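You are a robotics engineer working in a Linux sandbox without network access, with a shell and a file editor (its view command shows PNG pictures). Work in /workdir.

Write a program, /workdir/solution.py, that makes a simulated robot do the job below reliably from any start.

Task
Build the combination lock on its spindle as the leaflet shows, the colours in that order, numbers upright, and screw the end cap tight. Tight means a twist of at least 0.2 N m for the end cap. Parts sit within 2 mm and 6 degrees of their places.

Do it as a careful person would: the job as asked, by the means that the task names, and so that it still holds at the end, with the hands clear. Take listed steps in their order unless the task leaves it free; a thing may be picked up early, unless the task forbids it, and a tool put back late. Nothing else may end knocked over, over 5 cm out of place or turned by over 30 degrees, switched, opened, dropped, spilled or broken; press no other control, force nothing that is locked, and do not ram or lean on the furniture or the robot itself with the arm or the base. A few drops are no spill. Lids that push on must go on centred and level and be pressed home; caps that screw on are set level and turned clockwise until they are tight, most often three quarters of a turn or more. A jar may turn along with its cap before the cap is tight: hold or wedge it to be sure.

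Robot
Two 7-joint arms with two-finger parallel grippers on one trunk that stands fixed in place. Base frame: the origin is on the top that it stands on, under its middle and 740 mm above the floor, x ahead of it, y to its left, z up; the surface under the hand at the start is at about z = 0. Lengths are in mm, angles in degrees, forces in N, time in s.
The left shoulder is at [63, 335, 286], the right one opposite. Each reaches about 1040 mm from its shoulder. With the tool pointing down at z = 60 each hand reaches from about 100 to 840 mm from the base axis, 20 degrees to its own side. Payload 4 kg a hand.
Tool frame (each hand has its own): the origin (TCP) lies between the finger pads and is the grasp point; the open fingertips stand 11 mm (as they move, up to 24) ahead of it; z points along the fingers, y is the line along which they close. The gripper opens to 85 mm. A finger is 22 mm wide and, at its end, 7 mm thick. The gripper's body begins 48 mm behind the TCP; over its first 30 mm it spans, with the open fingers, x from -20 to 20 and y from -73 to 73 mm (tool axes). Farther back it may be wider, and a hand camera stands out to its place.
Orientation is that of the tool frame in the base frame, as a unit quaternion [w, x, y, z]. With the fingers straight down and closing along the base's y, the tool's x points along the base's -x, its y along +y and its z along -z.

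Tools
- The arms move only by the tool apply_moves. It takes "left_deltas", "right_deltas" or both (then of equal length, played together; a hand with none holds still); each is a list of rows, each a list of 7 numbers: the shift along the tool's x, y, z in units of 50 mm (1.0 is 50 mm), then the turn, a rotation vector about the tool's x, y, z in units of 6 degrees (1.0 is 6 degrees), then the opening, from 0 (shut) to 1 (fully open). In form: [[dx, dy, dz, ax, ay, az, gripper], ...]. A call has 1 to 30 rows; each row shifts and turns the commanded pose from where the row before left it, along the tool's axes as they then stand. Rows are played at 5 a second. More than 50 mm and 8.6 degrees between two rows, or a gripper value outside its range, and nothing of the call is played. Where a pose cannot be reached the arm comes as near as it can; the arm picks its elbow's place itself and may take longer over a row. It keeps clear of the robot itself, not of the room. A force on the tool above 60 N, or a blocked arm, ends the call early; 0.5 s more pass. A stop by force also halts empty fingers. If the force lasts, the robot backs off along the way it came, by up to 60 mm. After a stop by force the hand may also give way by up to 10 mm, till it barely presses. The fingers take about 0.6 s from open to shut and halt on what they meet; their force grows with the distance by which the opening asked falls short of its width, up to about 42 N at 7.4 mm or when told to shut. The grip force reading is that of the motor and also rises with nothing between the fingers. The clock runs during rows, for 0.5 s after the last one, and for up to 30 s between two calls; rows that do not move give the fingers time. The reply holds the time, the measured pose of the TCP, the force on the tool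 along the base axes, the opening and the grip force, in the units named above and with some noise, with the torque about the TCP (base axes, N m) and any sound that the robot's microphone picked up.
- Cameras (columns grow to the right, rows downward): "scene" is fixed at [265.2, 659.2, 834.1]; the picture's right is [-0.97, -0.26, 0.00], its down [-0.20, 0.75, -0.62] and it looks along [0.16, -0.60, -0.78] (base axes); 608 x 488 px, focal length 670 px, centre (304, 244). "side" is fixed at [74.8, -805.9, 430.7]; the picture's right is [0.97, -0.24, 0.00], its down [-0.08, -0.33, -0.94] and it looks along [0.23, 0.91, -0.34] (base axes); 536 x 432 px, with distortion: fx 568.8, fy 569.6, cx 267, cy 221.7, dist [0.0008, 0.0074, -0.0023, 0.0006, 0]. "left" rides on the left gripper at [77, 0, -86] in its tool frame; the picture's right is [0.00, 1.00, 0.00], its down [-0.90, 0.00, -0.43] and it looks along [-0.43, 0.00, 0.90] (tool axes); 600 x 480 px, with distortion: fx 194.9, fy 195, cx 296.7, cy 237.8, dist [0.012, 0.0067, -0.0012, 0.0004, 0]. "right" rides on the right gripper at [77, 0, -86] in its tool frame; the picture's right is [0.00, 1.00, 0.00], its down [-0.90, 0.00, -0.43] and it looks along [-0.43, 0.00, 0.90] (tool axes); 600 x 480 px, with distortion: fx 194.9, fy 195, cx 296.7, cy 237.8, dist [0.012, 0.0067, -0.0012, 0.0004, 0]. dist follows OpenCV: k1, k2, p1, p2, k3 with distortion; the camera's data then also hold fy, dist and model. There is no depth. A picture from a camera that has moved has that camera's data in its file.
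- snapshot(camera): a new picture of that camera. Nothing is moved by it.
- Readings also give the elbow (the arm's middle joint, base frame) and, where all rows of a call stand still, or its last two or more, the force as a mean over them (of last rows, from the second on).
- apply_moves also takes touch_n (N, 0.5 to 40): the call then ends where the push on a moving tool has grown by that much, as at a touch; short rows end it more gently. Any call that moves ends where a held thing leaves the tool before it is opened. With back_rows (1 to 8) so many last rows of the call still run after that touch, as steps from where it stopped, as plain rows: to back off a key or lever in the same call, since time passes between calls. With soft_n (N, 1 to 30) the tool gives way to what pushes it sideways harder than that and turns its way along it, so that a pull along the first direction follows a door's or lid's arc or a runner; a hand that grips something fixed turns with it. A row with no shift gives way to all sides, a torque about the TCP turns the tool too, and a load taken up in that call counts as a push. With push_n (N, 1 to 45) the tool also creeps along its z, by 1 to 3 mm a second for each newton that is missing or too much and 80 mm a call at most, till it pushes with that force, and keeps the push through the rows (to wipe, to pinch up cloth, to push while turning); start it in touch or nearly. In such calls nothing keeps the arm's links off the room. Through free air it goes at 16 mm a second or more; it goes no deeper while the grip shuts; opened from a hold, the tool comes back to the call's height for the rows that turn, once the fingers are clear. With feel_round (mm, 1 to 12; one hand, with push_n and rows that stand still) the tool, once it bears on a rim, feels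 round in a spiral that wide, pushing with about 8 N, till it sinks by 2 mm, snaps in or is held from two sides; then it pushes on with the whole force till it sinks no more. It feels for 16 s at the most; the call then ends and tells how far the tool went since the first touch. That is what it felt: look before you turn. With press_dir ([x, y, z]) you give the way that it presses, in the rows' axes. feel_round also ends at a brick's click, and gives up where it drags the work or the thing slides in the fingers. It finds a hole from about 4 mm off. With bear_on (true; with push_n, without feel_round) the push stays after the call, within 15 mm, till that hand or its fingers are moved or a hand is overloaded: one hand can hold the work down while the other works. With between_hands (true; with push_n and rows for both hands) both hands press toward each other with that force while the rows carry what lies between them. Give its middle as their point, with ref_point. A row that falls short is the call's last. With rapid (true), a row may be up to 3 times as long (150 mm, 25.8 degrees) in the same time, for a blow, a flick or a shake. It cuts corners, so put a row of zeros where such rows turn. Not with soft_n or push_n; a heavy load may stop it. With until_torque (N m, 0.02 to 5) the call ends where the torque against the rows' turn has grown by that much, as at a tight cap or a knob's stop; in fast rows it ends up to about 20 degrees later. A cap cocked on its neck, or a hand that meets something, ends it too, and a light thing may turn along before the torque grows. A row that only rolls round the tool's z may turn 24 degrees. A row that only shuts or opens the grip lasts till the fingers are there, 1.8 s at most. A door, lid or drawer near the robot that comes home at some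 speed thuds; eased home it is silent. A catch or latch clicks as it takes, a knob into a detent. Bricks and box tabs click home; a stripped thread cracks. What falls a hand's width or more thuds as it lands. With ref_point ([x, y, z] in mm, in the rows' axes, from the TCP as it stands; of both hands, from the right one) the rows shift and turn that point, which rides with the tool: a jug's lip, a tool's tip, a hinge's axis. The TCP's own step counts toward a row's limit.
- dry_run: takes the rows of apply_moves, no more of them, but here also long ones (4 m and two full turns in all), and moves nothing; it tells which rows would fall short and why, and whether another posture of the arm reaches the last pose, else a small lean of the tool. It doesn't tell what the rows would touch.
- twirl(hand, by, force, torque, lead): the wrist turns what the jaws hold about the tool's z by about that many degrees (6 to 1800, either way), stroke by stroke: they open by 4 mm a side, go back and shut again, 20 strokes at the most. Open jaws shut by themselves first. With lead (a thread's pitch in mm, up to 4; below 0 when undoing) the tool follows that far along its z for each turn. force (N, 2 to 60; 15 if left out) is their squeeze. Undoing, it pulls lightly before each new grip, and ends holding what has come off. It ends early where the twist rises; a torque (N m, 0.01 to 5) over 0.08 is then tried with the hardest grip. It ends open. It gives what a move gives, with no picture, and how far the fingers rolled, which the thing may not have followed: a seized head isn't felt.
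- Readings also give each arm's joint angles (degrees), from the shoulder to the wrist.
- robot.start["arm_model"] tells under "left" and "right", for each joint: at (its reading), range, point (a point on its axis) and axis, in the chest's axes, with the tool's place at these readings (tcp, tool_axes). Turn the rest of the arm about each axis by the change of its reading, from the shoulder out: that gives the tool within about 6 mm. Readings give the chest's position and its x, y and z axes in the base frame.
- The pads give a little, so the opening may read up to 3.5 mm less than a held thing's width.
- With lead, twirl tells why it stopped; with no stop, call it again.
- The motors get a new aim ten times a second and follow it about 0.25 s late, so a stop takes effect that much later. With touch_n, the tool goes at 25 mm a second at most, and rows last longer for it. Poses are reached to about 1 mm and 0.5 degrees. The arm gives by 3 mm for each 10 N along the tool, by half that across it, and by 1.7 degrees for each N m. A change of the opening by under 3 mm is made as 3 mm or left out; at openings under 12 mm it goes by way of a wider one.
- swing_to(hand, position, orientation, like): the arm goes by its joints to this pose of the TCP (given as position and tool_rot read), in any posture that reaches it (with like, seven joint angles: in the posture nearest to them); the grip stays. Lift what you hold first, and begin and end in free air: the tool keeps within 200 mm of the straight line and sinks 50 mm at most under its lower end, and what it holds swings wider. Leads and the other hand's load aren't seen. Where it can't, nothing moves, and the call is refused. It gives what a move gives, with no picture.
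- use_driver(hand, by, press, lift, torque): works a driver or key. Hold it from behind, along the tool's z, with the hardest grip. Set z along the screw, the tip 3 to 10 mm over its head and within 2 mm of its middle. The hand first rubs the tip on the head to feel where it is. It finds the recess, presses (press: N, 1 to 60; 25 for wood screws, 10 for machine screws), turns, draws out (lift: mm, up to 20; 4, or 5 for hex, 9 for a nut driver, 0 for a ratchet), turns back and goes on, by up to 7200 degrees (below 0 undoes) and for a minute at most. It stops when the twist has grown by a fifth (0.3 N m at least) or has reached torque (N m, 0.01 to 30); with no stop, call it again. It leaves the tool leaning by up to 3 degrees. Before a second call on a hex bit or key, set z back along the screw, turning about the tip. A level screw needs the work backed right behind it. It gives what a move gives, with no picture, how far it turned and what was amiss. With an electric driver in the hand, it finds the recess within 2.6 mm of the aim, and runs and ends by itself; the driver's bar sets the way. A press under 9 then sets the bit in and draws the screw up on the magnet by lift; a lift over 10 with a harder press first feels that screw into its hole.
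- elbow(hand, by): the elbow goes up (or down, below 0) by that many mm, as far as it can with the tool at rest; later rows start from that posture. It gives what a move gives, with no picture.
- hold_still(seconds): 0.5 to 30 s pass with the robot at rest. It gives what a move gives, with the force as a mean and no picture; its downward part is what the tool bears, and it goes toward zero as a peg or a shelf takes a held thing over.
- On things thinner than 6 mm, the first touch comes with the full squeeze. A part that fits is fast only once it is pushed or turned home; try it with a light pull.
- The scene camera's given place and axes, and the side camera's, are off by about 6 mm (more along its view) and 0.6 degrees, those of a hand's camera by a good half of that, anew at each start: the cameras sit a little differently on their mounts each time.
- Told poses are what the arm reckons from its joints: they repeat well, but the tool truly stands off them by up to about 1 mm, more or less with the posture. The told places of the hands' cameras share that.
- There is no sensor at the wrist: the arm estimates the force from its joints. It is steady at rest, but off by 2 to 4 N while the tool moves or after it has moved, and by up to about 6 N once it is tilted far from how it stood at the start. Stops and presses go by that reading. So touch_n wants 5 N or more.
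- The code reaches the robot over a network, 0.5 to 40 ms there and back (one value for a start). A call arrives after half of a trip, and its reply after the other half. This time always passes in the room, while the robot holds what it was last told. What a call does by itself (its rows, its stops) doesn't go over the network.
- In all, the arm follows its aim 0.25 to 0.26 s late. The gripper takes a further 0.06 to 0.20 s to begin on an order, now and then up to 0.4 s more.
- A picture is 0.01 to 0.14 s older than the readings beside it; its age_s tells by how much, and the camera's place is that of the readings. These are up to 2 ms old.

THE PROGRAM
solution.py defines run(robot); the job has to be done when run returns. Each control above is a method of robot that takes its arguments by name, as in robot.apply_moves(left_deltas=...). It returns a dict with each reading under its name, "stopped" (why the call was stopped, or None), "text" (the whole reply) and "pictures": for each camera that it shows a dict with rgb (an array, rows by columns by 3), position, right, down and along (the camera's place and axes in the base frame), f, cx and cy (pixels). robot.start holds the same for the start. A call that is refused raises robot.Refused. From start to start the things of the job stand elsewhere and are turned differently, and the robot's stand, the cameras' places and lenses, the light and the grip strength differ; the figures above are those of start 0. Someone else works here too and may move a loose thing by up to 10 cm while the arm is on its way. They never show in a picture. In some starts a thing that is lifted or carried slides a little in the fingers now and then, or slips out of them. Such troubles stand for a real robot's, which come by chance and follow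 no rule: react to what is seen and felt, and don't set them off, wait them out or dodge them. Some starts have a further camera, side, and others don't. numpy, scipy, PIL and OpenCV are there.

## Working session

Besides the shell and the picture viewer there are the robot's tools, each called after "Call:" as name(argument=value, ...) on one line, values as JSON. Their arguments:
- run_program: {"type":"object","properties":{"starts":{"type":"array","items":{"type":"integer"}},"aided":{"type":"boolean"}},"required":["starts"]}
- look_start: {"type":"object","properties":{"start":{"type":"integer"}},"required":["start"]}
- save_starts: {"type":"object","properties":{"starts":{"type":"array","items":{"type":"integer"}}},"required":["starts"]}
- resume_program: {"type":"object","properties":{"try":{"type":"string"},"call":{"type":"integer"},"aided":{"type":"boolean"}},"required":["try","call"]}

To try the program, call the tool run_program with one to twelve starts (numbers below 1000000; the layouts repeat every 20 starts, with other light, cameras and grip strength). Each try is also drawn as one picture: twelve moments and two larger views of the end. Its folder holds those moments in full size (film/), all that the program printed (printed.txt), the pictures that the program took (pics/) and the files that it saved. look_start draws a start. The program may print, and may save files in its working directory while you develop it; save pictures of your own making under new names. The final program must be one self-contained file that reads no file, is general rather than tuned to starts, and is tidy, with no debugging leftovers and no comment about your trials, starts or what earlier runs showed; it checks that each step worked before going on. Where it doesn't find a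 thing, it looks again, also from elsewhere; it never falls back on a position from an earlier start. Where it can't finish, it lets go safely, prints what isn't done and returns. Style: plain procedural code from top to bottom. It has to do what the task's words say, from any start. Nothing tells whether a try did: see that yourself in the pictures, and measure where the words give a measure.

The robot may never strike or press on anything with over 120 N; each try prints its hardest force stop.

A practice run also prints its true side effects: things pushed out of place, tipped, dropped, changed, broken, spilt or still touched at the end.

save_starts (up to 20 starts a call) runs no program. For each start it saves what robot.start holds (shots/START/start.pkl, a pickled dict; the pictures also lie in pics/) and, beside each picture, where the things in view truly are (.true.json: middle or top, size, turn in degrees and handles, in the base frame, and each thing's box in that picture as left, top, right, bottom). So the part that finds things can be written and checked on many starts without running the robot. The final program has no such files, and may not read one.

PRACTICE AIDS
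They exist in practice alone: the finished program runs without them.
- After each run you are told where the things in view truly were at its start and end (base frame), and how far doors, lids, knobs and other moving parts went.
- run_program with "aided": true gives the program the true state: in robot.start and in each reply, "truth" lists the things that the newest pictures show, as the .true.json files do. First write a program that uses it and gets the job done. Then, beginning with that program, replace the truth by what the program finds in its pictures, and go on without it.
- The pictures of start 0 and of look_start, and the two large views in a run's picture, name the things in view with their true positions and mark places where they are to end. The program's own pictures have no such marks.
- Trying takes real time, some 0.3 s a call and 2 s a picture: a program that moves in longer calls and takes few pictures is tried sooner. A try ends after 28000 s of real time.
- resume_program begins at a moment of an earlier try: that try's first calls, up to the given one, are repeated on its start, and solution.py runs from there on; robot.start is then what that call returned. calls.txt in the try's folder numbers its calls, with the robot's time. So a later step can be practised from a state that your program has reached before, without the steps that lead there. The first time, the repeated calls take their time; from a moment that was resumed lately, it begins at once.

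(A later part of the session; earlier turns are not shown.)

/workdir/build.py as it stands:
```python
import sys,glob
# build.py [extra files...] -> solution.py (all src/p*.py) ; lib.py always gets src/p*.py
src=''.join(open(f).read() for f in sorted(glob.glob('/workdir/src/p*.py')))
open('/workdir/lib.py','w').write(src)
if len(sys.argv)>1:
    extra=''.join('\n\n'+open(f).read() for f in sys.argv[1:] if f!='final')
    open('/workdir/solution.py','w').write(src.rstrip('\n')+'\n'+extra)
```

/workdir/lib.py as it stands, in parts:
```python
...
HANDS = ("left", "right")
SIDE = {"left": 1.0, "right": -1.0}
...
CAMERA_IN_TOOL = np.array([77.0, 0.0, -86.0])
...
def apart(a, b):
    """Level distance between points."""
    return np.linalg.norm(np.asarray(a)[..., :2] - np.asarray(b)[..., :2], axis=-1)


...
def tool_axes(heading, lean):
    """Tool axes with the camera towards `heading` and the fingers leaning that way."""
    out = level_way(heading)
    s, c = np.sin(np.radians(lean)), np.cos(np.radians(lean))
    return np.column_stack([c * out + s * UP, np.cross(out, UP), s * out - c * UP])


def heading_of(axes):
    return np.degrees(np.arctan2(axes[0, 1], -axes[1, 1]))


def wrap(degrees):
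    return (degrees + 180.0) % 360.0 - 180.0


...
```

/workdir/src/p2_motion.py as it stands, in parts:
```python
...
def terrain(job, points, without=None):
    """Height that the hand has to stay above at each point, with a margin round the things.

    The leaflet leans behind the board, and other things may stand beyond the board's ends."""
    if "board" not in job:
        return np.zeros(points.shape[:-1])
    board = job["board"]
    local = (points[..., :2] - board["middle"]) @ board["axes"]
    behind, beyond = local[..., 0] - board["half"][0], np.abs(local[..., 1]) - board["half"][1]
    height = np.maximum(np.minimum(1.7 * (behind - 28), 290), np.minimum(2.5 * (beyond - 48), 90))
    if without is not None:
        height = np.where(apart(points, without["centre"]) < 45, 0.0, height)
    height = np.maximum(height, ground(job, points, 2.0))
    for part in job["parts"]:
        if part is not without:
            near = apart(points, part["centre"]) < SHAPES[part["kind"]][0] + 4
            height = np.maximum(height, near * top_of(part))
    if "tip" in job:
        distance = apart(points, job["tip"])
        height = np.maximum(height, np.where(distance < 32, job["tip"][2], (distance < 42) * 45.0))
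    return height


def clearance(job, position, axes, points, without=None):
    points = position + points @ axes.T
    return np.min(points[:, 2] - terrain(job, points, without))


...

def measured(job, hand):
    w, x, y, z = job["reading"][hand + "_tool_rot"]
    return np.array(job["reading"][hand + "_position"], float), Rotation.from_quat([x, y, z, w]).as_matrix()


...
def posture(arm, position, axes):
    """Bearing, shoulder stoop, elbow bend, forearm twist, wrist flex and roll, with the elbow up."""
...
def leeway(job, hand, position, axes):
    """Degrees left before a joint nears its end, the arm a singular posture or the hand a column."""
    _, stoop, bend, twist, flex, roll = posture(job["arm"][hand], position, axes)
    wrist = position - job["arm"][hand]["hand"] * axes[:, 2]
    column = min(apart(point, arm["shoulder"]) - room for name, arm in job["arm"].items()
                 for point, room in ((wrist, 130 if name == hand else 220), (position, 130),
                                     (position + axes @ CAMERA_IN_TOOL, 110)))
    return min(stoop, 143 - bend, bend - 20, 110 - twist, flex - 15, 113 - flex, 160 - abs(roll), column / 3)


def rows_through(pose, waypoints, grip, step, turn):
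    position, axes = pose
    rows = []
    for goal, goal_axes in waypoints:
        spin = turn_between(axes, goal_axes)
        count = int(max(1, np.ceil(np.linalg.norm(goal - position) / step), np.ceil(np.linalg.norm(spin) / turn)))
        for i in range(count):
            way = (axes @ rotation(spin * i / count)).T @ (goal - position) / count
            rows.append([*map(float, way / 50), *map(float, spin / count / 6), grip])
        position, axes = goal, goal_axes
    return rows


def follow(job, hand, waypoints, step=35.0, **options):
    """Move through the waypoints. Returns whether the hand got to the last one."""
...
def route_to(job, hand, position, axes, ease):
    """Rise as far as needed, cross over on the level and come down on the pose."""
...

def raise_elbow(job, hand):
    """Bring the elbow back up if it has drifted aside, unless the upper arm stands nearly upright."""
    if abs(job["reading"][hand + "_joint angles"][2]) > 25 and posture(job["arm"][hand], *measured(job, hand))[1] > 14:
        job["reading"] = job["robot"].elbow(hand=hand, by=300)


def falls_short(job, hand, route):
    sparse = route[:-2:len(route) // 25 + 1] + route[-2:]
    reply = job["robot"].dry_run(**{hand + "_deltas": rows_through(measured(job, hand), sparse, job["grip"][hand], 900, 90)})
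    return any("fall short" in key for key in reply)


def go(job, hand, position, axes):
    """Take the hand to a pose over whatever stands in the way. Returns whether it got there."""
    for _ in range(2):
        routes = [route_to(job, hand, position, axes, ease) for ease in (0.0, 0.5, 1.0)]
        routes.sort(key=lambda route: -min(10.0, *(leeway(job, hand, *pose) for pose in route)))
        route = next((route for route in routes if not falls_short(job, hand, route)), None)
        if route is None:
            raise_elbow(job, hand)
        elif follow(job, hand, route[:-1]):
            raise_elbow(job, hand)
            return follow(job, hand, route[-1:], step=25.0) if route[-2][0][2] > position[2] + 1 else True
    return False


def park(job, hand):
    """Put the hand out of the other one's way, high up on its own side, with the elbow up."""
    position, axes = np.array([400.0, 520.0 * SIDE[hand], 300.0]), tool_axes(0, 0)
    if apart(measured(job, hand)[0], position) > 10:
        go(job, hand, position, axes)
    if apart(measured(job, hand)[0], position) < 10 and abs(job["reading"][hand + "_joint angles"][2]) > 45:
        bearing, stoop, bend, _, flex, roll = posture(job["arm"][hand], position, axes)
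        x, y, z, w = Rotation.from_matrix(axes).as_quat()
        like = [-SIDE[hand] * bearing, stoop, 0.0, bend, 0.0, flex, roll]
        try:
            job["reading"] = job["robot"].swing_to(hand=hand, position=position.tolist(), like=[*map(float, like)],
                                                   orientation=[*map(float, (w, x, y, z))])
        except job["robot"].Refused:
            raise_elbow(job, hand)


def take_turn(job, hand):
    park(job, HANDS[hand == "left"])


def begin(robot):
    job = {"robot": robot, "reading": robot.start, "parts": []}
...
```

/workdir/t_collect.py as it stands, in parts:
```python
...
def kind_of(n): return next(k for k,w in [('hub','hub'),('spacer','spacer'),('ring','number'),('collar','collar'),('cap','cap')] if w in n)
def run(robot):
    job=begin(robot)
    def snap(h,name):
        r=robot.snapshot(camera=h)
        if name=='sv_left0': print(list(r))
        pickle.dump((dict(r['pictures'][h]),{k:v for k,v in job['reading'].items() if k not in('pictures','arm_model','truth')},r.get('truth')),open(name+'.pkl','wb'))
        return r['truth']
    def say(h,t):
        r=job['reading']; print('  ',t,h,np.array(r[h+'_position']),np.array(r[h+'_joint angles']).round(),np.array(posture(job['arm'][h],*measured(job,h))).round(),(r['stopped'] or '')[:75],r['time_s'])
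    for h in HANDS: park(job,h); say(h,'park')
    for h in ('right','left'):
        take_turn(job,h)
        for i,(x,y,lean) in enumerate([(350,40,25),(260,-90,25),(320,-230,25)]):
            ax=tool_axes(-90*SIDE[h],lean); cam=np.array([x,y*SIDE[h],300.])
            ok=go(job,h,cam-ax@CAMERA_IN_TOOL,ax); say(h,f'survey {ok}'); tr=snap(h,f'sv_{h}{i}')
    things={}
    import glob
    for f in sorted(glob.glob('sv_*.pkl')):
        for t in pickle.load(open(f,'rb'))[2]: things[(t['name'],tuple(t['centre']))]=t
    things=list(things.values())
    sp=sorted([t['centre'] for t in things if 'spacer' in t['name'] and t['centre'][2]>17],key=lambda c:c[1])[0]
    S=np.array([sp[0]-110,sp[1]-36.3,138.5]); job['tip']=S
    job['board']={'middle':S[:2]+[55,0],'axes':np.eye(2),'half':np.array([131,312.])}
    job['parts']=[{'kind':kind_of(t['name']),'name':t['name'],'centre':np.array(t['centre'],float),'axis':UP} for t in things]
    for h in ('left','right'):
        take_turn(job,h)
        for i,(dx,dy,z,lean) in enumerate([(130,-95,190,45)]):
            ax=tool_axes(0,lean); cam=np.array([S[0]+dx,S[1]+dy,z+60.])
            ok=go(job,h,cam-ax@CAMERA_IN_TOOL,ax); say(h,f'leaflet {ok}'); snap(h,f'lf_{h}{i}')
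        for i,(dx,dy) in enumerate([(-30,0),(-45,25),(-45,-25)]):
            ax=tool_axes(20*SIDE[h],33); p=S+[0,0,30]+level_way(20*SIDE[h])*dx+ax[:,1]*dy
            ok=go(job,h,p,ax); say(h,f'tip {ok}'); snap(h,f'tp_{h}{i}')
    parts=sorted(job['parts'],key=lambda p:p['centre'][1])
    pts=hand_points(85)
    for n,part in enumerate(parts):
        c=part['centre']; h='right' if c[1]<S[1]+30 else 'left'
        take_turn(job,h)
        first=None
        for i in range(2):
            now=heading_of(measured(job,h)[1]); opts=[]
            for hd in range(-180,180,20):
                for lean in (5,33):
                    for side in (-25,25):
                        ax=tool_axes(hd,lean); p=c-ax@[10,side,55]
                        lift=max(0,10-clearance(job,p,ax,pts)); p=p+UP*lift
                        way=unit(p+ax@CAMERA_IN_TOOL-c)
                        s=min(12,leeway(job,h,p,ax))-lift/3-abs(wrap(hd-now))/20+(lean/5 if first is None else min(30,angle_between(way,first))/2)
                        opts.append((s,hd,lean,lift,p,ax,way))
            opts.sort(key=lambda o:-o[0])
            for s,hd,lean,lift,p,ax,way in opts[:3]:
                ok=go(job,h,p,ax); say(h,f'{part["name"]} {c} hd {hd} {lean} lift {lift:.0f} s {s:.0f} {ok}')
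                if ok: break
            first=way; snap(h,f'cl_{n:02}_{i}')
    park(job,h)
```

```bash
cd /workdir; ls runs; cat runs/*_start2/printed.txt | cut -c1-190; grep -E "False|park" runs/*_start8/printed.txt
```

```text
002_start0
003_start0
004_start0
005_start1
006_start19
007_start19
009_start2
009_start8
   park left [400.4 520.3 299.8] [-59.  16. -39.  93.  10.  74.  19.] [ 29.  12.  94.   0.  74. -30.]  14.7
   park right [ 400.1 -519.2  300.2] [-25.  12.   5.  94.  -1.  74.  30.] [-29.  12.  94.   0.  74.  29.]  21.5
   survey True right [349.3 -73.4 189.3] [  2.  15. -26. 122. -28.  36.  86.] [ 23.  13. 122.  38.  40.  95.]  27.1
   survey True right [260.4  57.9 190. ] [ 33.  16. -24. 120. -18.  25.  50.] [ 52.  14. 121.  32.  28.  64.]  28.9
   survey True right [320.1 195.9 189.8] [ 46.  32. -16.  93.  -8.  35.  38.] [57. 31. 94. 23. 37. 50.]  30.8
   survey True left [349.9  72.8 188.5] [-24.  26. -62. 121.   3.  32.  54.] [-23.  14. 122.  37.  40. -95.]  42.7
['stopped', 'text', 'taken', 'truth', 'pictures']
   survey True left [259.6 -56.3 189.7] [ 20.  19. -39. 120.  -5.  24.  39.] [-52.  14. 121.  33.  29. -65.]  45.6
   survey True left [ 320.7 -196.1  190.3] [ 44.  32. -19.  93.  -6.  35.  36.] [-57.  31.  94.  23.  37. -50.]  48.6
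   leaflet True left [ 421.2 -176.4  133.8] [  90.   49.   28.   90.   39.   38. -104.] [-74.  47.  89.  62.  51. 119.]  55.8
   tip True left [257.3 -92.5 168.3] [  98.   36.   19.   96.   25.   60. -116.] [-85.  35.  95.  36.  65. 125.]  59.2
   tip True left [ 250.4 -119.6  168.8] [  98.   38.   19.   90.   23.   63. -115.] [-86.  38.  89.  34.  67. 124.]  60.1
   tip True left [235.1 -72.7 168.6] [ 101.   33.   20.  100.   25.   59. -119.] [-88.  33. 100.  35.  64. 129.]  61.3
   leaflet False right [ 398.1 -520.4  295.6] [-2. 13. 35. 96. -8. 74. 38.] [-30.  12.  95.   0.  73.  30.]  71.7
   tip True right [256.9 -69.9 168.6] [  62.   21.  -26.  125.   49.   59. -142.] [  83.   19.  125.   42.   52. -134.]  79.6
   tip True right [234.8 -89.9 168.8] [  65.   19.  -27.  128.   47.   59. -145.] [  87.   17.  129.   41.   53. -137.]  81.5
   tip True right [250.9 -42.2 169.3] [  75.   22.  -12.  120.   44.   58. -138.] [  85.   21.  121.   40.   55. -134.]  83.8
   blue number ring [ 278. -380.   15.] hd -140 5 lift 0 s 1 True right [ 304.7 -389.8   68.5] [   7.   24.   21.  138.  -11.   23. -117.] [  -9.   23.  138.   10.   23. -140.]  89.8
   blue number ring [ 278. -380.   15.] hd 120 5 lift 0 s 16 True right [ 307.4 -380.3   69.3] [-27.  24. -14. 137.   6.  24. 128.] [-15.  23. 137.   8.  24. 143.]  101.3
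   yellow number ring [ 340. -341.   15.] hd 120 5 lift 0 s 13 True right [ 369.1 -341.8   69.3] [-18.  28. -15. 128.   5.  28. 120.] [ -6.  27. 128.   9.  29. 135.]  103.5
   yellow number ring [ 340. -341.   15.] hd -140 5 lift 0 s 22 True right [ 367.8 -349.7   69.4] [  20.   29.   28.  128.  -19.   32. -119.] [  -0.   27.  127.    6.   30. -146.]  114.8
   reset collar [ 426. -292.   15.] hd -80 33 lift 0 s 16 True right [ 444.5 -250.    55.4] [  42.   43.   11.  110.   32.   46. -139.] [  35.   43.  110.   40.   50. -147.]  119.6
   reset collar [ 426. -292.   15.] hd -80 5 lift 0 s 27 True right [ 398.6 -281.3   68.9] [   8.   28.   -7.  124.   18.   29. -110.] [  13.   28.  125.   12.   28. -103.]  122.0
   orange number ring [ 198. -287.   11.] hd -60 33 lift 0 s -5 False right [ 398.6 -281.3   68.9] [   8.   28.   -7.  124.   18.   29. -110.] [  13.   28.  125.   12.   28. -103.]  122.0
   orange number ring [ 198. -287.   11.] hd -40 33 lift 0 s -6 False right [ 398.6 -281.3   68.9] [   8.   28.   -7.  124.   18.   29. -110.] [  13.   28.  125.   12.   28. -103.]  122.0
   orange number ring [ 198. -287.   11.] hd -100 33 lift 0 s -7 True right [ 228.8 -254.    50.7] [  60.   38.   14.  132.   12.   40. -159.] [  50.   38.  132.   23.   43. -172.]  124.8
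   orange number ring [ 198. -287.   11.] hd -120 5 lift 0 s 6 False right [ 228.8 -254.    50.7] [  60.   38.   14.  132.   12.   40. -159.] [  50.   38.  132.   23.   43. -172.]  124.8
   orange number ring [ 198. -287.   11.] hd -140 5 lift 0 s 5 False right [ 228.8 -254.    50.7] [  60.   38.   14.  132.   12.   40. -159.] [  50.   38.  132.   23.   43. -172.]  124.8
   orange number ring [ 198. -287.   11.] hd -100 5 lift 0 s 5 False right [ 228.8 -254.    50.7] [  60.   38.   14.  132.   12.   40. -159.] [  50.   38.  132.   23.   43. -172.]  124.8
   green number ring [ 226. -169.   15.] hd -100 5 lift 0 s 8 True right [ 253.1 -159.    68.6] [  50.   24.    7.  136.    0.   25. -144.] [  45.   24.  136.    7.   25. -151.]  127.6
   green number ring [ 226. -169.   15.] hd -160 5 lift 0 s 13 True right [ 231.9 -140.7   68.9] [ 36.  24. -11. 135.   6.  25. 148.] [ 45.  24. 136.   5.  25. 159.]  139.4
   code hub [204. -63.  12.] hd -180 5 lift 2 s 11 True right [218.8 -38.3  66.8] [ 50.  29. -10. 124.   2.  30. 120.] [ 58.  29. 124.   8.  30. 129.]  142.6
   code hub [204. -63.  12.] hd -60 5 lift 0 s 21 True right [218.6 -37.7  65. ] [  84.   31.   26.  124.  -16.   31. -107.] [  65.   29.  124.    8.   30. -133.]  153.9
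   spacer ring [395. -45.  19.] hd 80 33 lift 0 s 15 False left [400.2 520.1 299.5] [-59.  16. -38.  93.  10.  74.  19.] [ 29.  12.  94.   0.  73. -29.]  166.7
   spacer ring [395. -45.  19.] hd -100 33 lift 0 s 14 True left [377.   -3.2  58.9] [ -8.  53. -50. 117.  25.  14.  51.] [ -26.   40.  118.   71.   34. -139.]  173.9
   spacer ring [395. -45.  19.] hd -100 5 lift 0 s 27 True left [422.  -34.8  73.8] [ 31.  43. -19.  94.  12.  43.  46.] [-43.  41.  94.   6.  42. -62.]  177.0
   end cap [467.  12.  19.] hd -100 33 lift 0 s 19 True left [448.9  53.9  60. ] [  3.  44. -17. 109. -43.  32. 123.] [ -15.   42.  110.   58.   40. -134.]  181.7
   end cap [467.  12.  19.] hd -80 5 lift 0 s 26 True left [440.3  22.5  73.1] [ 49.  39.  19. 100. -24.  41.  64.] [-37.  38. 100.   5.  39. -48.]  184.5
   spacer ring [395.  23.  19.] hd -100 33 lift 0 s 18 True left [377.1  65.3  59.4] [ 13.  38.  -3. 123. -67.  34. 146.] [ -16.   38.  123.   69.   36. -147.]  189.1
   spacer ring [395.  23.  19.] hd -100 5 lift 0 s 27 True left [422.   32.2  73.3] [ 49.  38.  19. 104. -25.  41.  85.] [-36.  37. 103.   8.  38. -69.]  192.0
   red number ring [260.  52.  15.] hd -140 33 lift 0 s 14 True left [305.4  57.   55.8] [ 16.  42. -11. 114. -32.  44. 142.] [ -24.   41.  114.   40.   48. -150.]  196.0
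   red number ring [260.  52.  15.] hd -160 5 lift 0 s 26 True left [265.4  80.9  68.7] [ 46.  27.   0. 126. -10.  28. 122.] [ -46.   27.  127.   10.   28. -122.]  198.4
   code hub [310.  61.  15.] hd -140 33 lift 0 s 18 True left [355.3  66.1  55. ] [ 14.  45.  -9. 105. -29.  51. 141.] [ -20.   44.  105.   36.   54. -147.]  201.4
   code hub [310.  61.  15.] hd -140 5 lift 0 s 27 True left [305.5  89.6  68.9] [ 44.  28.   6. 124. -16.  29. 115.] [ -40.   28.  124.   11.   29. -110.]  203.2
   spacer ring [395.  91.  19.] hd -140 33 lift 0 s 19 True left [440.3  97.4  59.2] [ 10.  50.  -5.  90. -25.  63. 141.] [ -14.   50.   90.   29.   64. -144.]  205.7
   spacer ring [395.  91.  19.] hd -140 5 lift 0 s 27 True left [389.5 118.3  73.3] [ 34.  32.   6. 114. -13.  36. 123.] [ -29.   32.  114.    8.   36. -117.]  207.6
   spacer ring [395. 159.  19.] hd -120 33 lift 0 s 18 True left [435.1 179.   59.2] [ -1.  44.  -3. 104. -33.  54. 144.] [  -1.   44.  104.   35.   55. -146.]  210.0
   spacer ring [395. 159.  19.] hd -120 5 lift 0 s 27 True left [381.1 184.   73.3] [ 28.  29.  10. 122. -18.  32. 117.] [ -20.   29.  122.    9.   30. -108.]  211.8
   code hub [484. 160.  11.] hd -80 33 lift 0 s 16 True left [452.8 193.1  51.4] [-11.  40.  -9. 122. -64.  31. 145.] [   5.   40.  123.   69.   36. -149.]  215.7
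   code hub [484. 160.  11.] hd -60 5 lift 0 s 26 True left [455.1 160.1  65.2] [ 37.  35.  22. 114. -30.  33.  67.] [-21.  34. 113.   6.  29. -44.]  219.0
   code hub [218. 189.  15.] hd -160 5 lift 0 s -1 True left [240.7 170.9  69.5] [ 30.  22.  -8. 140.  -4.  21. 126.] [ -36.   22.  140.   11.   21. -134.]  222.8
   code hub [218. 189.  15.] hd 100 5 lift 0 s 14 True left [245.7 178.7  69.9] [  58.   23.   20.  140.  -11.   23. -128.] [-43.  22. 139.   7.  23. 150.]  234.6
   code hub [359. 217.  15.] hd 100 5 lift 0 s 13 True left [386.2 207.2  70.2] [  38.   30.   18.  121.   -9.   33. -113.] [-24.  30. 121.   7.  33. 130.]  236.5
   code hub [359. 217.  15.] hd -160 5 lift 0 s 22 True left [381.2 197.7  69.6] [  0.  33. -26. 119.  18.  36. 122.] [ -19.   30.  120.    6.   34. -146.]  248.2
   park left [400.5 519.7 299.7] [-10.  12.  25.  95.  -5.  74.  35.] [ 29.  12.  94.   0.  73. -29.]  7.1
   park right [ 400.1 -520.1  300.4] [-28.  12.   1.  94.  -0.  74.  30.] [-29.  12.  94.   0.  74.  29.]  20.7
   leaflet False right [ 400.1 -519.7  299.2] [-3. 12. 33. 96. -7. 74. 38.] [-29.  12.  95.   0.  73.  30.]  75.0
   green number ring [ 188. -349.   15.] hd 140 5 lift 0 s 4 False right [ 228.  -369.9   55.6] [-54.  40. -24. 131.  -0.  41. 151.] [-36.  37. 132.  18.  44. 173.]  108.2
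   green number ring [ 188. -349.   15.] hd 120 5 lift 0 s 3 False right [ 228.  -369.9   55.6] [-54.  40. -24. 131.  -0.  41. 151.] [-36.  37. 132.  18.  44. 173.]  108.2
   green number ring [ 188. -349.   15.] hd 160 5 lift 0 s 3 False right [ 228.  -369.9   55.6] [-54.  40. -24. 131.  -0.  41. 151.] [-36.  37. 132.  18.  44. 173.]  108.2
   code hub [  90. -205.    6.] hd 140 33 lift 0 s -7 False right [ 365.9 -225.8   69.5] [  36.   29.   19.  125.  -11.   32. -129.] [  22.   28.  125.    6.   31. -147.]  149.3
   code hub [  90. -205.    6.] hd 0 33 lift 0 s -9 False right [ 365.9 -225.8   69.5] [  36.   29.   19.  125.  -11.   32. -129.] [  22.   28.  125.    6.   31. -147.]  149.3
   code hub [  90. -205.    6.] hd 160 33 lift 0 s -10 False right [ 365.9 -225.8   69.5] [  36.   29.   19.  125.  -11.   32. -129.] [  22.   28.  125.    6.   31. -147.]  149.3
   code hub [  90. -205.    6.] hd -160 5 lift 0 s 1 False right [ 365.9 -225.8   69.5] [  36.   29.   19.  125.  -11.   32. -129.] [  22.   28.  125.    6.   31. -147.]  149.3
   code hub [  90. -205.    6.] hd -140 5 lift 0 s 1 False right [ 365.9 -225.8   69.5] [  36.   29.   19.  125.  -11.   32. -129.] [  22.   28.  125.    6.   31. -147.]  149.3
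   code hub [  90. -205.    6.] hd -120 5 lift 0 s -0 False right [ 365.9 -225.8   69.5] [  36.   29.   19.  125.  -11.   32. -129.] [  22.   28.  125.    6.   31. -147.]  149.3
   spacer ring [345. -95.  19.] hd 80 33 lift 0 s 14 False left [400.1 519.9 300.1] [-58.  15. -36.  94.   9.  74.  20.] [ 29.  12.  94.   0.  73. -29.]  195.5
```

```bash
cd /workdir; python3 - <<'E'
s=open('src/p2_motion.py').read()
old=s[s.index('    wrist = position - job["arm"][hand]["hand"] * axes[:, 2]\n    column'):s.index('def rows_through(')]
new='''    wrist = position - job["arm"][hand]["hand"] * axes[:, 2]
    column = apart(wrist, job["arm"][other(hand)]["shoulder"]) - 190
    return min(stoop, 143 - bend, bend - 20, 110 - twist, flex - 12, 113 - flex, 163 - abs(roll), column / 3)


'''
s=s.replace(old,new)
s=s.replace('''def measured(job, hand):''','''def other(hand):
    return HANDS[hand == "left"]


def measured(job, hand):''')
s=s.replace('''    if "tip" in job:
        distance''','''    for column in (np.zeros(2), *(arm["shoulder"] for arm in job["arm"].values())):
        height = np.where(apart(points, column) < 72, 420.0, height)
    if "tip" in job:
        distance''')
old=s[s.index('def raise_elbow('):s.index('def park(')]
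new='''def raise_elbow(job, hand):
    """Bring the elbow back up if it has drifted aside, unless the upper arm stands nearly upright."""
    if abs(job["reading"][hand + "_joint angles"][2]) > 20 and posture(job["arm"][hand], *measured(job, hand))[1] > 6:
        job["reading"] = job["robot"].elbow(hand=hand, by=300)


def falls_short(job, hand, waypoints):
    rows = rows_through(measured(job, hand), waypoints, job["grip"][hand], 900.0, 90.0)
    return any("fall short" in key for key in job["robot"].dry_run(**{hand + "_deltas": rows}))


def go(job, hand, position, axes):
    """Take the hand to a pose over whatever stands in the way. Returns whether it got there."""
    routes = [route_to(job, hand, position, axes, ease) for ease in (0.0, 0.5, 1.0)]
    route = min(routes, key=lambda poses: sum(max(0.0, 12 - leeway(job, hand, *pose)) ** 2 for pose in poses)
                + poses[0][0][2])
    for first in range(0, len(route), 9):
        leg = route[first:first + 9]
        if first:
            raise_elbow(job, hand)
        if falls_short(job, hand, leg) or not follow(job, hand, leg):
            raise_elbow(job, hand)
            return False
    raise_elbow(job, hand)
    return True


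'''
s=s.replace(old,new)
s=s.replace("[400.0, 520.0 * SIDE[hand], 300.0]","[430.0, 560.0 * SIDE[hand], 280.0]")
s=s.replace('''def take_turn(job, hand):
    park(job, HANDS[hand == "left"])


''','')
open('src/p2_motion.py','w').write(s)

s=open('t_collect.py').read()
s=s.replace("take_turn(job,h)","park(job,other(h))")
s=s.replace("""h='right' if c[1]<S[1]+30 else 'left'
""","""h=max(HANDS,key=lambda hh: (hh==h)*4+max(min(12,leeway(job,hh,c-ax@[10,0,55],ax))-max(0,10-clearance(job,c-ax@[10,0,55],ax,pts)) for ax in [tool_axes(hd,l) for hd in range(-180,180,20) for l in (25,)]))
""")
s=s.replace("now=heading_of(measured(job,h)[1]); opts=[]","now=posture(job['arm'][h],*measured(job,h))[5]; opts=[]")
s=s.replace("abs(wrap(hd-now))/20","abs(posture(job['arm'][h],p,ax)[5]-now)/20").replace("for lean in (5,33)","for lean in (5,20,33,50)").replace("(lean/5 if first is None","(-abs(lean-33)/5 if first is None").replace("s=min(12,leeway(job,h,p,ax))-","lw=leeway(job,h,p,ax); s=min(12,lw)+3*min(0,lw)-")
s=s.replace("""            ax=tool_axes(0,lean); cam=np.array([S[0]+dx,S[1]+dy,z+60.])
""","""            ax=tool_axes(0,lean); cam=np.array([S[0]+dx,S[1]+dy,z+60.])
            if leeway(job,h,cam-ax@CAMERA_IN_TOOL,ax)<3: print('skip leaflet',h,leeway(job,h,cam-ax@CAMERA_IN_TOOL,ax)); continue
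""")
s=s.replace("""    def say(h,t):
        r=job['reading']; print(""","""    def say(h,t):
        r=job['reading']; log(""")
s=s.replace("def run(robot):\n","def log(*a):\n    print(*a,file=open('log.txt','a'))\n    if 'False' in str(a): print(*a)\ndef run(robot):\n")
open('t_collect.py','w').write(s)
E
python3 build.py t_collect.py
```

```text
(no output)
```

Call:
run_program(starts=[1,7,8,9,11,17,18,5], aided=true)

```text
start 1: the program ran to its end; ended at 289 s after 258 calls; force stops 0; side effects: none; picture: runs/010_start1/film.png
truly, at the start (base frame, mm): code hub middle [278.0, 93.0, 15.0], turned 61.0 degrees; blue number ring middle [278.0, -234.0, 15.0], turned 54.0 degrees; spacer ring middle [345.0, 259.0, 19.0], turned -90.0 degrees; code hub middle [290.0, 300.0, 15.0], turned 5.0 degrees; yellow number ring middle [157.0, -270.0, 14.0], turned 84.0 degrees; spacer ring middle [345.0, 191.0, 19.0], turned -90.0 degrees; code hub middle [179.0, 77.0, 15.0], turned 80.0 degrees; red number ring middle [351.0, -241.0, 15.0], turned 110.0 degrees; spacer ring middle [345.0, 123.0, 19.0], turned -90.0 degrees; code hub middle [221.0, 356.0, 6.0], turned -151.0 degrees; green number ring middle [263.0, -135.0, 15.0], turned -153.0 degrees; spacer ring middle [345.0, 55.0, 19.0], turned -90.0 degrees; code hub middle [177.0, 131.0, 15.0], turned 31.0 degrees; orange number ring middle [191.0, -126.0, 15.0], turned 38.0 degrees; reset collar middle [370.0, -44.0, 15.0], turned -105.0 degrees; end cap middle [397.0, -128.0, 19.0], turned 136.0 degrees
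truly, at the end (base frame, mm): code hub middle [278.0, 93.0, 15.0], turned 61.0 degrees; blue number ring middle [278.0, -234.0, 15.0], turned 54.0 degrees; spacer ring middle [345.0, 259.0, 19.0], turned -90.0 degrees; code hub middle [290.0, 300.0, 15.0], turned 5.0 degrees; yellow number ring middle [157.0, -270.0, 14.0], turned 84.0 degrees; spacer ring middle [345.0, 191.0, 19.0], turned -90.0 degrees; code hub middle [179.0, 77.0, 15.0], turned 80.0 degrees; red number ring middle [351.0, -241.0, 15.0], turned 110.0 degrees; spacer ring middle [345.0, 123.0, 19.0], turned -90.0 degrees; code hub middle [221.0, 356.0, 6.0], turned -151.0 degrees; green number ring middle [263.0, -135.0, 15.0], turned -153.0 degrees; spacer ring middle [345.0, 55.0, 19.0], turned -90.0 degrees; code hub middle [177.0, 131.0, 15.0], turned 31.0 degrees; orange number ring middle [191.0, -126.0, 15.0], turned 38.0 degrees; reset collar middle [370.0, -44.0, 15.0], turned -105.0 degrees; end cap middle [397.0, -128.0, 19.0], turned 136.0 degrees
['stopped', 'text', 'taken', 'truth', 'pictures']
skip leaflet right 2.744075483642348

start 7: the program ran to its end; ended at 236 s after 228 calls; force stops 0; side effects: none; picture: runs/010_start7/film.png
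truly, at the start (base frame, mm): code hub middle [350.0, 101.0, 15.0], turned 124.0 degrees; blue number ring middle [233.0, -348.0, 15.0], turned 114.0 degrees; spacer ring middle [395.0, 110.0, 19.0], turned -90.0 degrees; code hub middle [199.0, 106.0, 11.0], turned 90.0 degrees; yellow number ring middle [212.0, -121.0, 15.0], turned 24.0 degrees; spacer ring middle [395.0, 42.0, 19.0], turned -90.0 degrees; code hub middle [387.0, 194.0, 6.0], turned -131.0 degrees; red number ring middle [232.0, -271.0, 15.0], turned -48.0 degrees; spacer ring middle [395.0, -26.0, 19.0], turned -90.0 degrees; code hub middle [239.0, 39.0, 15.0], turned 103.0 degrees; green number ring middle [379.0, -405.0, 15.0], turned -25.0 degrees; spacer ring middle [395.0, -94.0, 19.0], turned -90.0 degrees; code hub middle [437.0, 97.0, 15.0], turned 100.0 degrees; orange number ring middle [225.0, -408.0, 15.0], turned 1.0 degrees; reset collar middle [368.0, -152.0, 15.0], turned -54.0 degrees; end cap middle [453.0, -242.0, 19.0], turned 108.0 degrees
truly, at the end (base frame, mm): code hub middle [350.0, 101.0, 15.0], turned 124.0 degrees; blue number ring middle [233.0, -348.0, 15.0], turned 114.0 degrees; spacer ring middle [395.0, 110.0, 19.0], turned -90.0 degrees; code hub middle [199.0, 106.0, 11.0], turned 90.0 degrees; yellow number ring middle [212.0, -121.0, 15.0], turned 24.0 degrees; spacer ring middle [395.0, 42.0, 19.0], turned -90.0 degrees; code hub middle [387.0, 194.0, 6.0], turned -131.0 degrees; red number ring middle [232.0, -271.0, 15.0], turned -48.0 degrees; spacer ring middle [395.0, -26.0, 19.0], turned -90.0 degrees; code hub middle [239.0, 39.0, 15.0], turned 103.0 degrees; green number ring middle [379.0, -405.0, 15.0], turned -25.0 degrees; spacer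 ring middle [395.0, -94.0, 19.0], turned -90.0 degrees; code hub middle [437.0, 97.0, 15.0], turned 100.0 degrees; orange number ring middle [225.0, -408.0, 15.0], turned 1.0 degrees; reset collar middle [368.0, -152.0, 15.0], turned -54.0 degrees; end cap middle [453.0, -242.0, 19.0], turned 108.0 degrees
['stopped', 'text', 'taken', 'truth', 'pictures']
skip leaflet left -4.386733954748801
skip leaflet right -33.61372960669607

start 8: the program ran to its end; ended at 269 s after 254 calls; force stops 0; side effects: none; picture: runs/010_start8/film.png
truly, at the start (base frame, mm): code hub middle [281.0, -105.0, 15.0], turned 17.0 degrees; blue number ring middle [332.0, -375.0, 15.0], turned 124.0 degrees; spacer ring middle [345.0, 109.0, 19.0], turned -90.0 degrees; code hub middle [208.0, -47.0, 15.0], turned -58.0 degrees; yellow number ring middle [150.0, -159.0, 12.0], turned -71.0 degrees; spacer ring middle [345.0, 41.0, 19.0], turned -90.0 degrees; code hub middle [152.0, -54.0, 11.0], turned 168.0 degrees; red number ring middle [226.0, -266.0, 15.0], turned 6.0 degrees; spacer ring middle [345.0, -27.0, 19.0], turned -90.0 degrees; code hub middle [153.0, 75.0, 11.0], turned -50.0 degrees; green number ring middle [188.0, -349.0, 15.0], turned 139.0 degrees; spacer ring middle [345.0, -95.0, 19.0], turned -90.0 degrees; code hub middle [90.0, -205.0, 6.0], turned 144.0 degrees; orange number ring middle [248.0, -324.0, 15.0], turned 93.0 degrees; reset collar middle [337.0, -226.0, 15.0], turned 19.0 degrees; end cap middle [427.0, -145.0, 16.0], turned -123.0 degrees
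truly, at the end (base frame, mm): code hub middle [281.0, -105.0, 15.0], turned 17.0 degrees; blue number ring middle [332.0, -375.0, 15.0], turned 124.0 degrees; spacer ring middle [345.0, 109.0, 19.0], turned -90.0 degrees; code hub middle [208.0, -47.0, 15.0], turned -58.0 degrees; yellow number ring middle [150.0, -159.0, 12.0], turned -71.0 degrees; spacer ring middle [345.0, 41.0, 19.0], turned -90.0 degrees; code hub middle [152.0, -54.0, 11.0], turned 168.0 degrees; red number ring middle [226.0, -266.0, 15.0], turned 6.0 degrees; spacer ring middle [345.0, -27.0, 19.0], turned -90.0 degrees; code hub middle [153.0, 75.0, 11.0], turned -50.0 degrees; green number ring middle [188.0, -349.0, 15.0], turned 139.0 degrees; spacer ring middle [345.0, -95.0, 19.0], turned -90.0 degrees; code hub middle [90.0, -205.0, 6.0], turned 144.0 degrees; orange number ring middle [248.0, -324.0, 15.0], turned 93.0 degrees; reset collar middle [337.0, -226.0, 15.0], turned 19.0 degrees; end cap middle [427.0, -145.0, 16.0], turned -123.0 degrees
['stopped', 'text', 'taken', 'truth', 'pictures']
skip leaflet left -17.03234285704774
skip leaflet right -26.86897049244712

start 9: the program ran to its end; ended at 243 s after 242 calls; force stops 0; side effects: none; picture: runs/010_start9/film.png
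truly, at the start (base frame, mm): code hub middle [186.0, 286.0, 15.0], turned 78.0 degrees; blue number ring middle [169.0, -5.0, 15.0], turned 62.0 degrees; spacer ring middle [345.0, 260.0, 19.0], turned -90.0 degrees; code hub middle [181.0, 100.0, 15.0], turned 103.0 degrees; yellow number ring middle [158.0, -241.0, 15.0], turned 50.0 degrees; spacer ring middle [345.0, 192.0, 19.0], turned -90.0 degrees; code hub middle [282.0, 285.0, 15.0], turned -78.0 degrees; red number ring middle [207.0, -166.0, 15.0], turned 113.0 degrees; spacer ring middle [345.0, 124.0, 19.0], turned -90.0 degrees; code hub middle [393.0, 309.0, 15.0], turned -169.0 degrees; green number ring middle [336.0, -242.0, 15.0], turned -166.0 degrees; spacer ring middle [345.0, 56.0, 19.0], turned -90.0 degrees; code hub middle [343.0, 308.0, 15.0], turned 74.0 degrees; orange number ring middle [273.0, -213.0, 15.0], turned 169.0 degrees; reset collar middle [423.0, 4.0, 13.0], turned 58.0 degrees; end cap middle [429.0, 218.0, 15.0], turned -3.0 degrees
truly, at the end (base frame, mm): code hub middle [186.0, 286.0, 15.0], turned 78.0 degrees; blue number ring middle [169.0, -5.0, 15.0], turned 62.0 degrees; spacer ring middle [345.0, 260.0, 19.0], turned -90.0 degrees; code hub middle [181.0, 100.0, 15.0], turned 103.0 degrees; yellow number ring middle [158.0, -241.0, 15.0], turned 50.0 degrees; spacer ring middle [345.0, 192.0, 19.0], turned -90.0 degrees; code hub middle [282.0, 285.0, 15.0], turned -78.0 degrees; red number ring middle [207.0, -166.0, 15.0], turned 113.0 degrees; spacer ring middle [345.0, 124.0, 19.0], turned -90.0 degrees; code hub middle [393.0, 309.0, 15.0], turned -169.0 degrees; green number ring middle [336.0, -242.0, 15.0], turned -166.0 degrees; spacer ring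 middle [345.0, 56.0, 19.0], turned -90.0 degrees; code hub middle [343.0, 308.0, 15.0], turned 74.0 degrees; orange number ring middle [273.0, -213.0, 15.0], turned 169.0 degrees; reset collar middle [423.0, 4.0, 13.0], turned 58.0 degrees; end cap middle [429.0, 218.0, 15.0], turned -3.0 degrees
['stopped', 'text', 'taken', 'truth', 'pictures']
skip leaflet right 2.8636172519633476

start 11: the program ran to its end; ended at 251 s after 252 calls; force stops 0; side effects: none; picture: runs/010_start11/film.png
truly, at the start (base frame, mm): code hub middle [197.0, 54.0, 10.0], turned 80.0 degrees; blue number ring middle [199.0, -231.0, 11.0], turned 94.0 degrees; spacer ring middle [395.0, 210.0, 19.0], turned -90.0 degrees; code hub middle [217.0, -40.0, 15.0], turned -158.0 degrees; yellow number ring middle [292.0, -326.0, 15.0], turned 121.0 degrees; spacer ring middle [395.0, 142.0, 19.0], turned -90.0 degrees; code hub middle [362.0, 275.0, 15.0], turned 171.0 degrees; red number ring middle [202.0, 119.0, 12.0], turned -161.0 degrees; spacer ring middle [395.0, 74.0, 19.0], turned -90.0 degrees; code hub middle [337.0, 198.0, 15.0], turned -135.0 degrees; green number ring middle [376.0, -278.0, 15.0], turned -169.0 degrees; spacer ring middle [395.0, 6.0, 19.0], turned -90.0 degrees; code hub middle [268.0, 118.0, 15.0], turned 75.0 degrees; orange number ring middle [255.0, -217.0, 15.0], turned -90.0 degrees; reset collar middle [454.0, 139.0, 15.0], turned 51.0 degrees; end cap middle [423.0, -127.0, 19.0], turned 5.0 degrees
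truly, at the end (base frame, mm): code hub middle [197.0, 54.0, 10.0], turned 80.0 degrees; blue number ring middle [199.0, -231.0, 11.0], turned 94.0 degrees; spacer ring middle [395.0, 210.0, 19.0], turned -90.0 degrees; code hub middle [217.0, -40.0, 15.0], turned -158.0 degrees; yellow number ring middle [292.0, -326.0, 15.0], turned 121.0 degrees; spacer ring middle [395.0, 142.0, 19.0], turned -90.0 degrees; code hub middle [362.0, 275.0, 15.0], turned 171.0 degrees; red number ring middle [202.0, 119.0, 12.0], turned -161.0 degrees; spacer ring middle [395.0, 74.0, 19.0], turned -90.0 degrees; code hub middle [337.0, 198.0, 15.0], turned -135.0 degrees; green number ring middle [376.0, -278.0, 15.0], turned -169.0 degrees; spacer ring middle [395.0, 6.0, 19.0], turned -90.0 degrees; code hub middle [268.0, 118.0, 15.0], turned 75.0 degrees; orange number ring middle [255.0, -217.0, 15.0], turned -90.0 degrees; reset collar middle [454.0, 139.0, 15.0], turned 51.0 degrees; end cap middle [423.0, -127.0, 19.0], turned 5.0 degrees
['stopped', 'text', 'taken', 'truth', 'pictures']
skip leaflet right -4.0792396034888725

start 17: the program ran to its end; ended at 226 s after 229 calls; force stops 0; side effects: none; picture: runs/010_start17/film.png
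truly, at the start (base frame, mm): code hub middle [196.0, -182.0, 6.0], turned -13.0 degrees; blue number ring middle [212.0, -264.0, 15.0], turned -141.0 degrees; spacer ring middle [395.0, 110.0, 19.0], turned -90.0 degrees; code hub middle [246.0, 71.0, 15.0], turned 14.0 degrees; yellow number ring middle [207.0, -375.0, 14.0], turned -139.0 degrees; spacer ring middle [395.0, 42.0, 19.0], turned -90.0 degrees; code hub middle [477.0, 134.0, 11.0], turned -133.0 degrees; red number ring middle [301.0, -379.0, 15.0], turned -8.0 degrees; spacer ring middle [395.0, -26.0, 19.0], turned -90.0 degrees; code hub middle [314.0, 192.0, 6.0], turned 133.0 degrees; green number ring middle [196.0, -20.0, 11.0], turned -83.0 degrees; spacer ring middle [395.0, -94.0, 19.0], turned -90.0 degrees; code hub middle [213.0, 162.0, 15.0], turned -101.0 degrees; orange number ring middle [378.0, -393.0, 15.0], turned 27.0 degrees; reset collar middle [337.0, 73.0, 15.0], turned -164.0 degrees; end cap middle [452.0, -243.0, 19.0], turned 49.0 degrees
truly, at the end (base frame, mm): code hub middle [196.0, -182.0, 6.0], turned -13.0 degrees; blue number ring middle [212.0, -264.0, 15.0], turned -141.0 degrees; spacer ring middle [395.0, 110.0, 19.0], turned -90.0 degrees; code hub middle [246.0, 71.0, 15.0], turned 14.0 degrees; yellow number ring middle [207.0, -375.0, 14.0], turned -139.0 degrees; spacer ring middle [395.0, 42.0, 19.0], turned -90.0 degrees; code hub middle [477.0, 134.0, 11.0], turned -133.0 degrees; red number ring middle [299.0, -309.0, 15.0], turned -3.0 degrees; spacer ring middle [395.0, -26.0, 19.0], turned -90.0 degrees; code hub middle [314.0, 192.0, 6.0], turned 133.0 degrees; green number ring middle [196.0, -20.0, 11.0], turned -83.0 degrees; spacer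 ring middle [395.0, -94.0, 19.0], turned -90.0 degrees; code hub middle [213.0, 162.0, 15.0], turned -101.0 degrees; orange number ring middle [378.0, -393.0, 15.0], turned 27.0 degrees; reset collar middle [337.0, 73.0, 15.0], turned -164.0 degrees; end cap middle [452.0, -243.0, 19.0], turned 49.0 degrees
['stopped', 'text', 'taken', 'truth', 'pictures']
skip leaflet left -4.359757055455456
skip leaflet right -33.651323558887356

start 18: the program ran to its end; ended at 256 s after 240 calls; force stops 0; side effects: none; picture: runs/010_start18/film.png
truly, at the start (base frame, mm): code hub middle [404.0, 324.0, 15.0], turned 22.0 degrees; blue number ring middle [169.0, -42.0, 15.0], turned 102.0 degrees; spacer ring middle [345.0, 310.0, 19.0], turned -90.0 degrees; code hub middle [222.0, 166.0, 15.0], turned 80.0 degrees; yellow number ring middle [156.0, -163.0, 13.0], turned -173.0 degrees; spacer ring middle [345.0, 242.0, 19.0], turned -90.0 degrees; code hub middle [146.0, 340.0, 6.0], turned -171.0 degrees; red number ring middle [173.0, 45.0, 15.0], turned 163.0 degrees; spacer ring middle [345.0, 174.0, 19.0], turned -90.0 degrees; code hub middle [259.0, 214.0, 15.0], turned 71.0 degrees; green number ring middle [243.0, -180.0, 15.0], turned -156.0 degrees; spacer ring middle [345.0, 106.0, 19.0], turned -90.0 degrees; code hub middle [242.0, 344.0, 15.0], turned -41.0 degrees; orange number ring middle [332.0, -193.0, 15.0], turned 36.0 degrees; reset collar middle [424.0, 254.0, 13.0], turned -166.0 degrees; end cap middle [344.0, -89.0, 19.0], turned -24.0 degrees
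truly, at the end (base frame, mm): code hub middle [404.0, 324.0, 15.0], turned 22.0 degrees; blue number ring middle [169.0, -42.0, 15.0], turned 102.0 degrees; spacer ring middle [345.0, 310.0, 19.0], turned -90.0 degrees; code hub middle [196.0, 111.0, 15.0], turned 84.0 degrees; yellow number ring middle [156.0, -163.0, 13.0], turned -173.0 degrees; spacer ring middle [345.0, 242.0, 19.0], turned -90.0 degrees; code hub middle [146.0, 340.0, 6.0], turned -171.0 degrees; red number ring middle [173.0, 45.0, 15.0], turned 163.0 degrees; spacer ring middle [345.0, 174.0, 19.0], turned -90.0 degrees; code hub middle [259.0, 214.0, 15.0], turned 71.0 degrees; green number ring middle [243.0, -180.0, 15.0], turned -156.0 degrees; spacer ring middle [345.0, 106.0, 19.0], turned -90.0 degrees; code hub middle [242.0, 344.0, 15.0], turned -41.0 degrees; orange number ring middle [332.0, -193.0, 15.0], turned 36.0 degrees; reset collar middle [424.0, 254.0, 13.0], turned -166.0 degrees; end cap middle [344.0, -89.0, 19.0], turned -24.0 degrees
['stopped', 'text', 'taken', 'truth', 'pictures']

start 5: the program ran to its end; ended at 213 s after 288 calls; force stops 0; side effects: none; picture: runs/010_start5/film.png
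truly, at the start (base frame, mm): code hub middle [197.0, 211.0, 15.0], turned -38.0 degrees; blue number ring middle [280.0, -178.0, 15.0], turned 146.0 degrees; spacer ring middle [345.0, 209.0, 19.0], turned -90.0 degrees; code hub middle [153.0, -7.0, 11.0], turned 105.0 degrees; yellow number ring middle [178.0, -198.0, 15.0], turned -144.0 degrees; spacer ring middle [345.0, 141.0, 19.0], turned -90.0 degrees; code hub middle [352.0, 269.0, 15.0], turned -176.0 degrees; red number ring middle [265.0, -269.0, 15.0], turned -2.0 degrees; spacer ring middle [345.0, 73.0, 19.0], turned -90.0 degrees; code hub middle [395.0, 216.0, 15.0], turned -64.0 degrees; green number ring middle [356.0, -271.0, 15.0], turned -160.0 degrees; spacer ring middle [345.0, 5.0, 19.0], turned -90.0 degrees; code hub middle [279.0, 260.0, 15.0], turned -120.0 degrees; orange number ring middle [170.0, 79.0, 15.0], turned -58.0 degrees; reset collar middle [290.0, 73.0, 15.0], turned -101.0 degrees; end cap middle [414.0, -175.0, 19.0], turned -56.0 degrees
truly, at the end (base frame, mm): code hub middle [197.0, 211.0, 15.0], turned -38.0 degrees; blue number ring middle [280.0, -178.0, 15.0], turned 146.0 degrees; spacer ring middle [345.0, 209.0, 19.0], turned -90.0 degrees; code hub middle [153.0, -7.0, 11.0], turned 105.0 degrees; yellow number ring middle [178.0, -198.0, 15.0], turned -144.0 degrees; spacer ring middle [345.0, 141.0, 19.0], turned -90.0 degrees; code hub middle [352.0, 269.0, 15.0], turned -176.0 degrees; red number ring middle [265.0, -269.0, 15.0], turned -2.0 degrees; spacer ring middle [345.0, 73.0, 19.0], turned -90.0 degrees; code hub middle [395.0, 216.0, 15.0], turned -64.0 degrees; green number ring middle [356.0, -271.0, 15.0], turned -160.0 degrees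; spacer ring middle [345.0, 5.0, 19.0], turned -90.0 degrees; code hub middle [279.0, 260.0, 15.0], turned -120.0 degrees; orange number ring middle [170.0, 79.0, 15.0], turned -58.0 degrees; reset collar middle [290.0, 73.0, 15.0], turned -101.0 degrees; end cap middle [414.0, -175.0, 19.0], turned -56.0 degrees
7.3  36.   56. ] [ 29.  50. -13.  91. -21.  59. 135.] [ 37.  49.  92.  31.  62. 143.]  142.0
   orange number ring [170.  79.  15.] hd -160 20 lift 0 s 9 False right [317.3  36.   56. ] [ 29.  50. -13.  91. -21.  59. 135.] [ 37.  49.  92.  31.  62. 143.]  142.0
   spacer ring [345. 141.  19.] hd -160 5 lift 0 s 27 False right [383.4 116.1  60. ] [ 30.  70. -34.  50.   7.  87. 128.] [ 42.  66.  51.  22.  89. 143.]  151.3
   spacer ring [345. 141.  19.] hd -180 5 lift 0 s 26 False right [383.4 116.1  60.1] [ 30.  70. -34.  50.   7.  87. 128.] [ 42.  66.  51.  22.  89. 143.]  152.2
   spacer ring [345. 141.  19.] hd 160 5 lift 0 s 25 False right [383.4 116.1  60.1] [ 30.  70. -34.  50.   7.  87. 128.] [ 42.  66.  51.  22.  89. 143.]  153.1
   spacer ring [345. 209.  19.] hd -180 5 lift 0 s 27 False right [372.1 172.5  59.3] [ 31.  67. -33.  56.   0.  74. 112.] [ 44.  63.  57.  30.  78. 128.]  157.5
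   spacer ring [345. 209.  19.] hd -160 5 lift 0 s 26 False right [372.1 172.5  59.4] [ 31.  67. -33.  56.   0.  74. 112.] [ 44.  63.  57.  30.  78. 128.]  158.4
   spacer ring [345. 209.  19.] hd 160 5 lift 0 s 26 False right [372.1 172.5  59.4] [ 31.  67. -33.  56.   0.  74. 112.] [ 44.  63.  57.  30.  78. 128.]  159.3
   code hub [197. 211.  15.] hd 140 33 lift 0 s 12 False right [372.1 172.5  59.4] [ 31.  67. -33.  56.   0.  74. 112.] [ 44.  63.  57.  30.  78. 128.]  161.2
   code hub [395. 216.  15.] hd 120 33 lift 0 s 11 False right [245.7 235.4  42. ] [ 41.  94. -88.  30.  42. 101. 106.] [ 53.  80.  32.  39. 101. 131.]  173.2
   code hub [395. 216.  15.] hd 100 33 lift 0 s 11 False right [245.7 235.4  42. ] [ 41.  94. -88.  30.  42. 101. 106.] [ 53.  80.  32.  39. 101. 131.]  174.1
   code hub [395. 216.  15.] hd 160 5 lift 0 s 26 False right [408.1 172.5  59.5] [ 31.  61. -18.  65. -19.  62. 109.] [ 40.  59.  66.  36.  66. 119.]  180.1
   code hub [395. 216.  15.] hd -180 5 lift 0 s 26 False right [408.1 172.5  59.5] [ 31.  61. -18.  65. -19.  62. 109.] [ 40.  59.  66.  36.  66. 119.]  180.1
   code hub [395. 216.  15.] hd 140 5 lift 0 s 25 False right [408.1 172.5  59.5] [ 31.  61. -18.  65. -19.  62. 109.] [ 40.  59.  66.  36.  66. 119.]  180.1
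   code hub [352. 269.  15.] hd 160 5 lift 0 s 26 False right [365.  225.   55.9] [ 26.  70. -49.  63.  15.  58.  84.] [ 46.  60.  65.  37.  64. 114.]  203.7
   code hub [352. 269.  15.] hd 140 5 lift 0 s 25 False right [365.1 225.1  55.9] [ 26.  70. -49.  63.  15.  58.  84.] [ 46.  60.  64.  37.  64. 114.]  204.6
```

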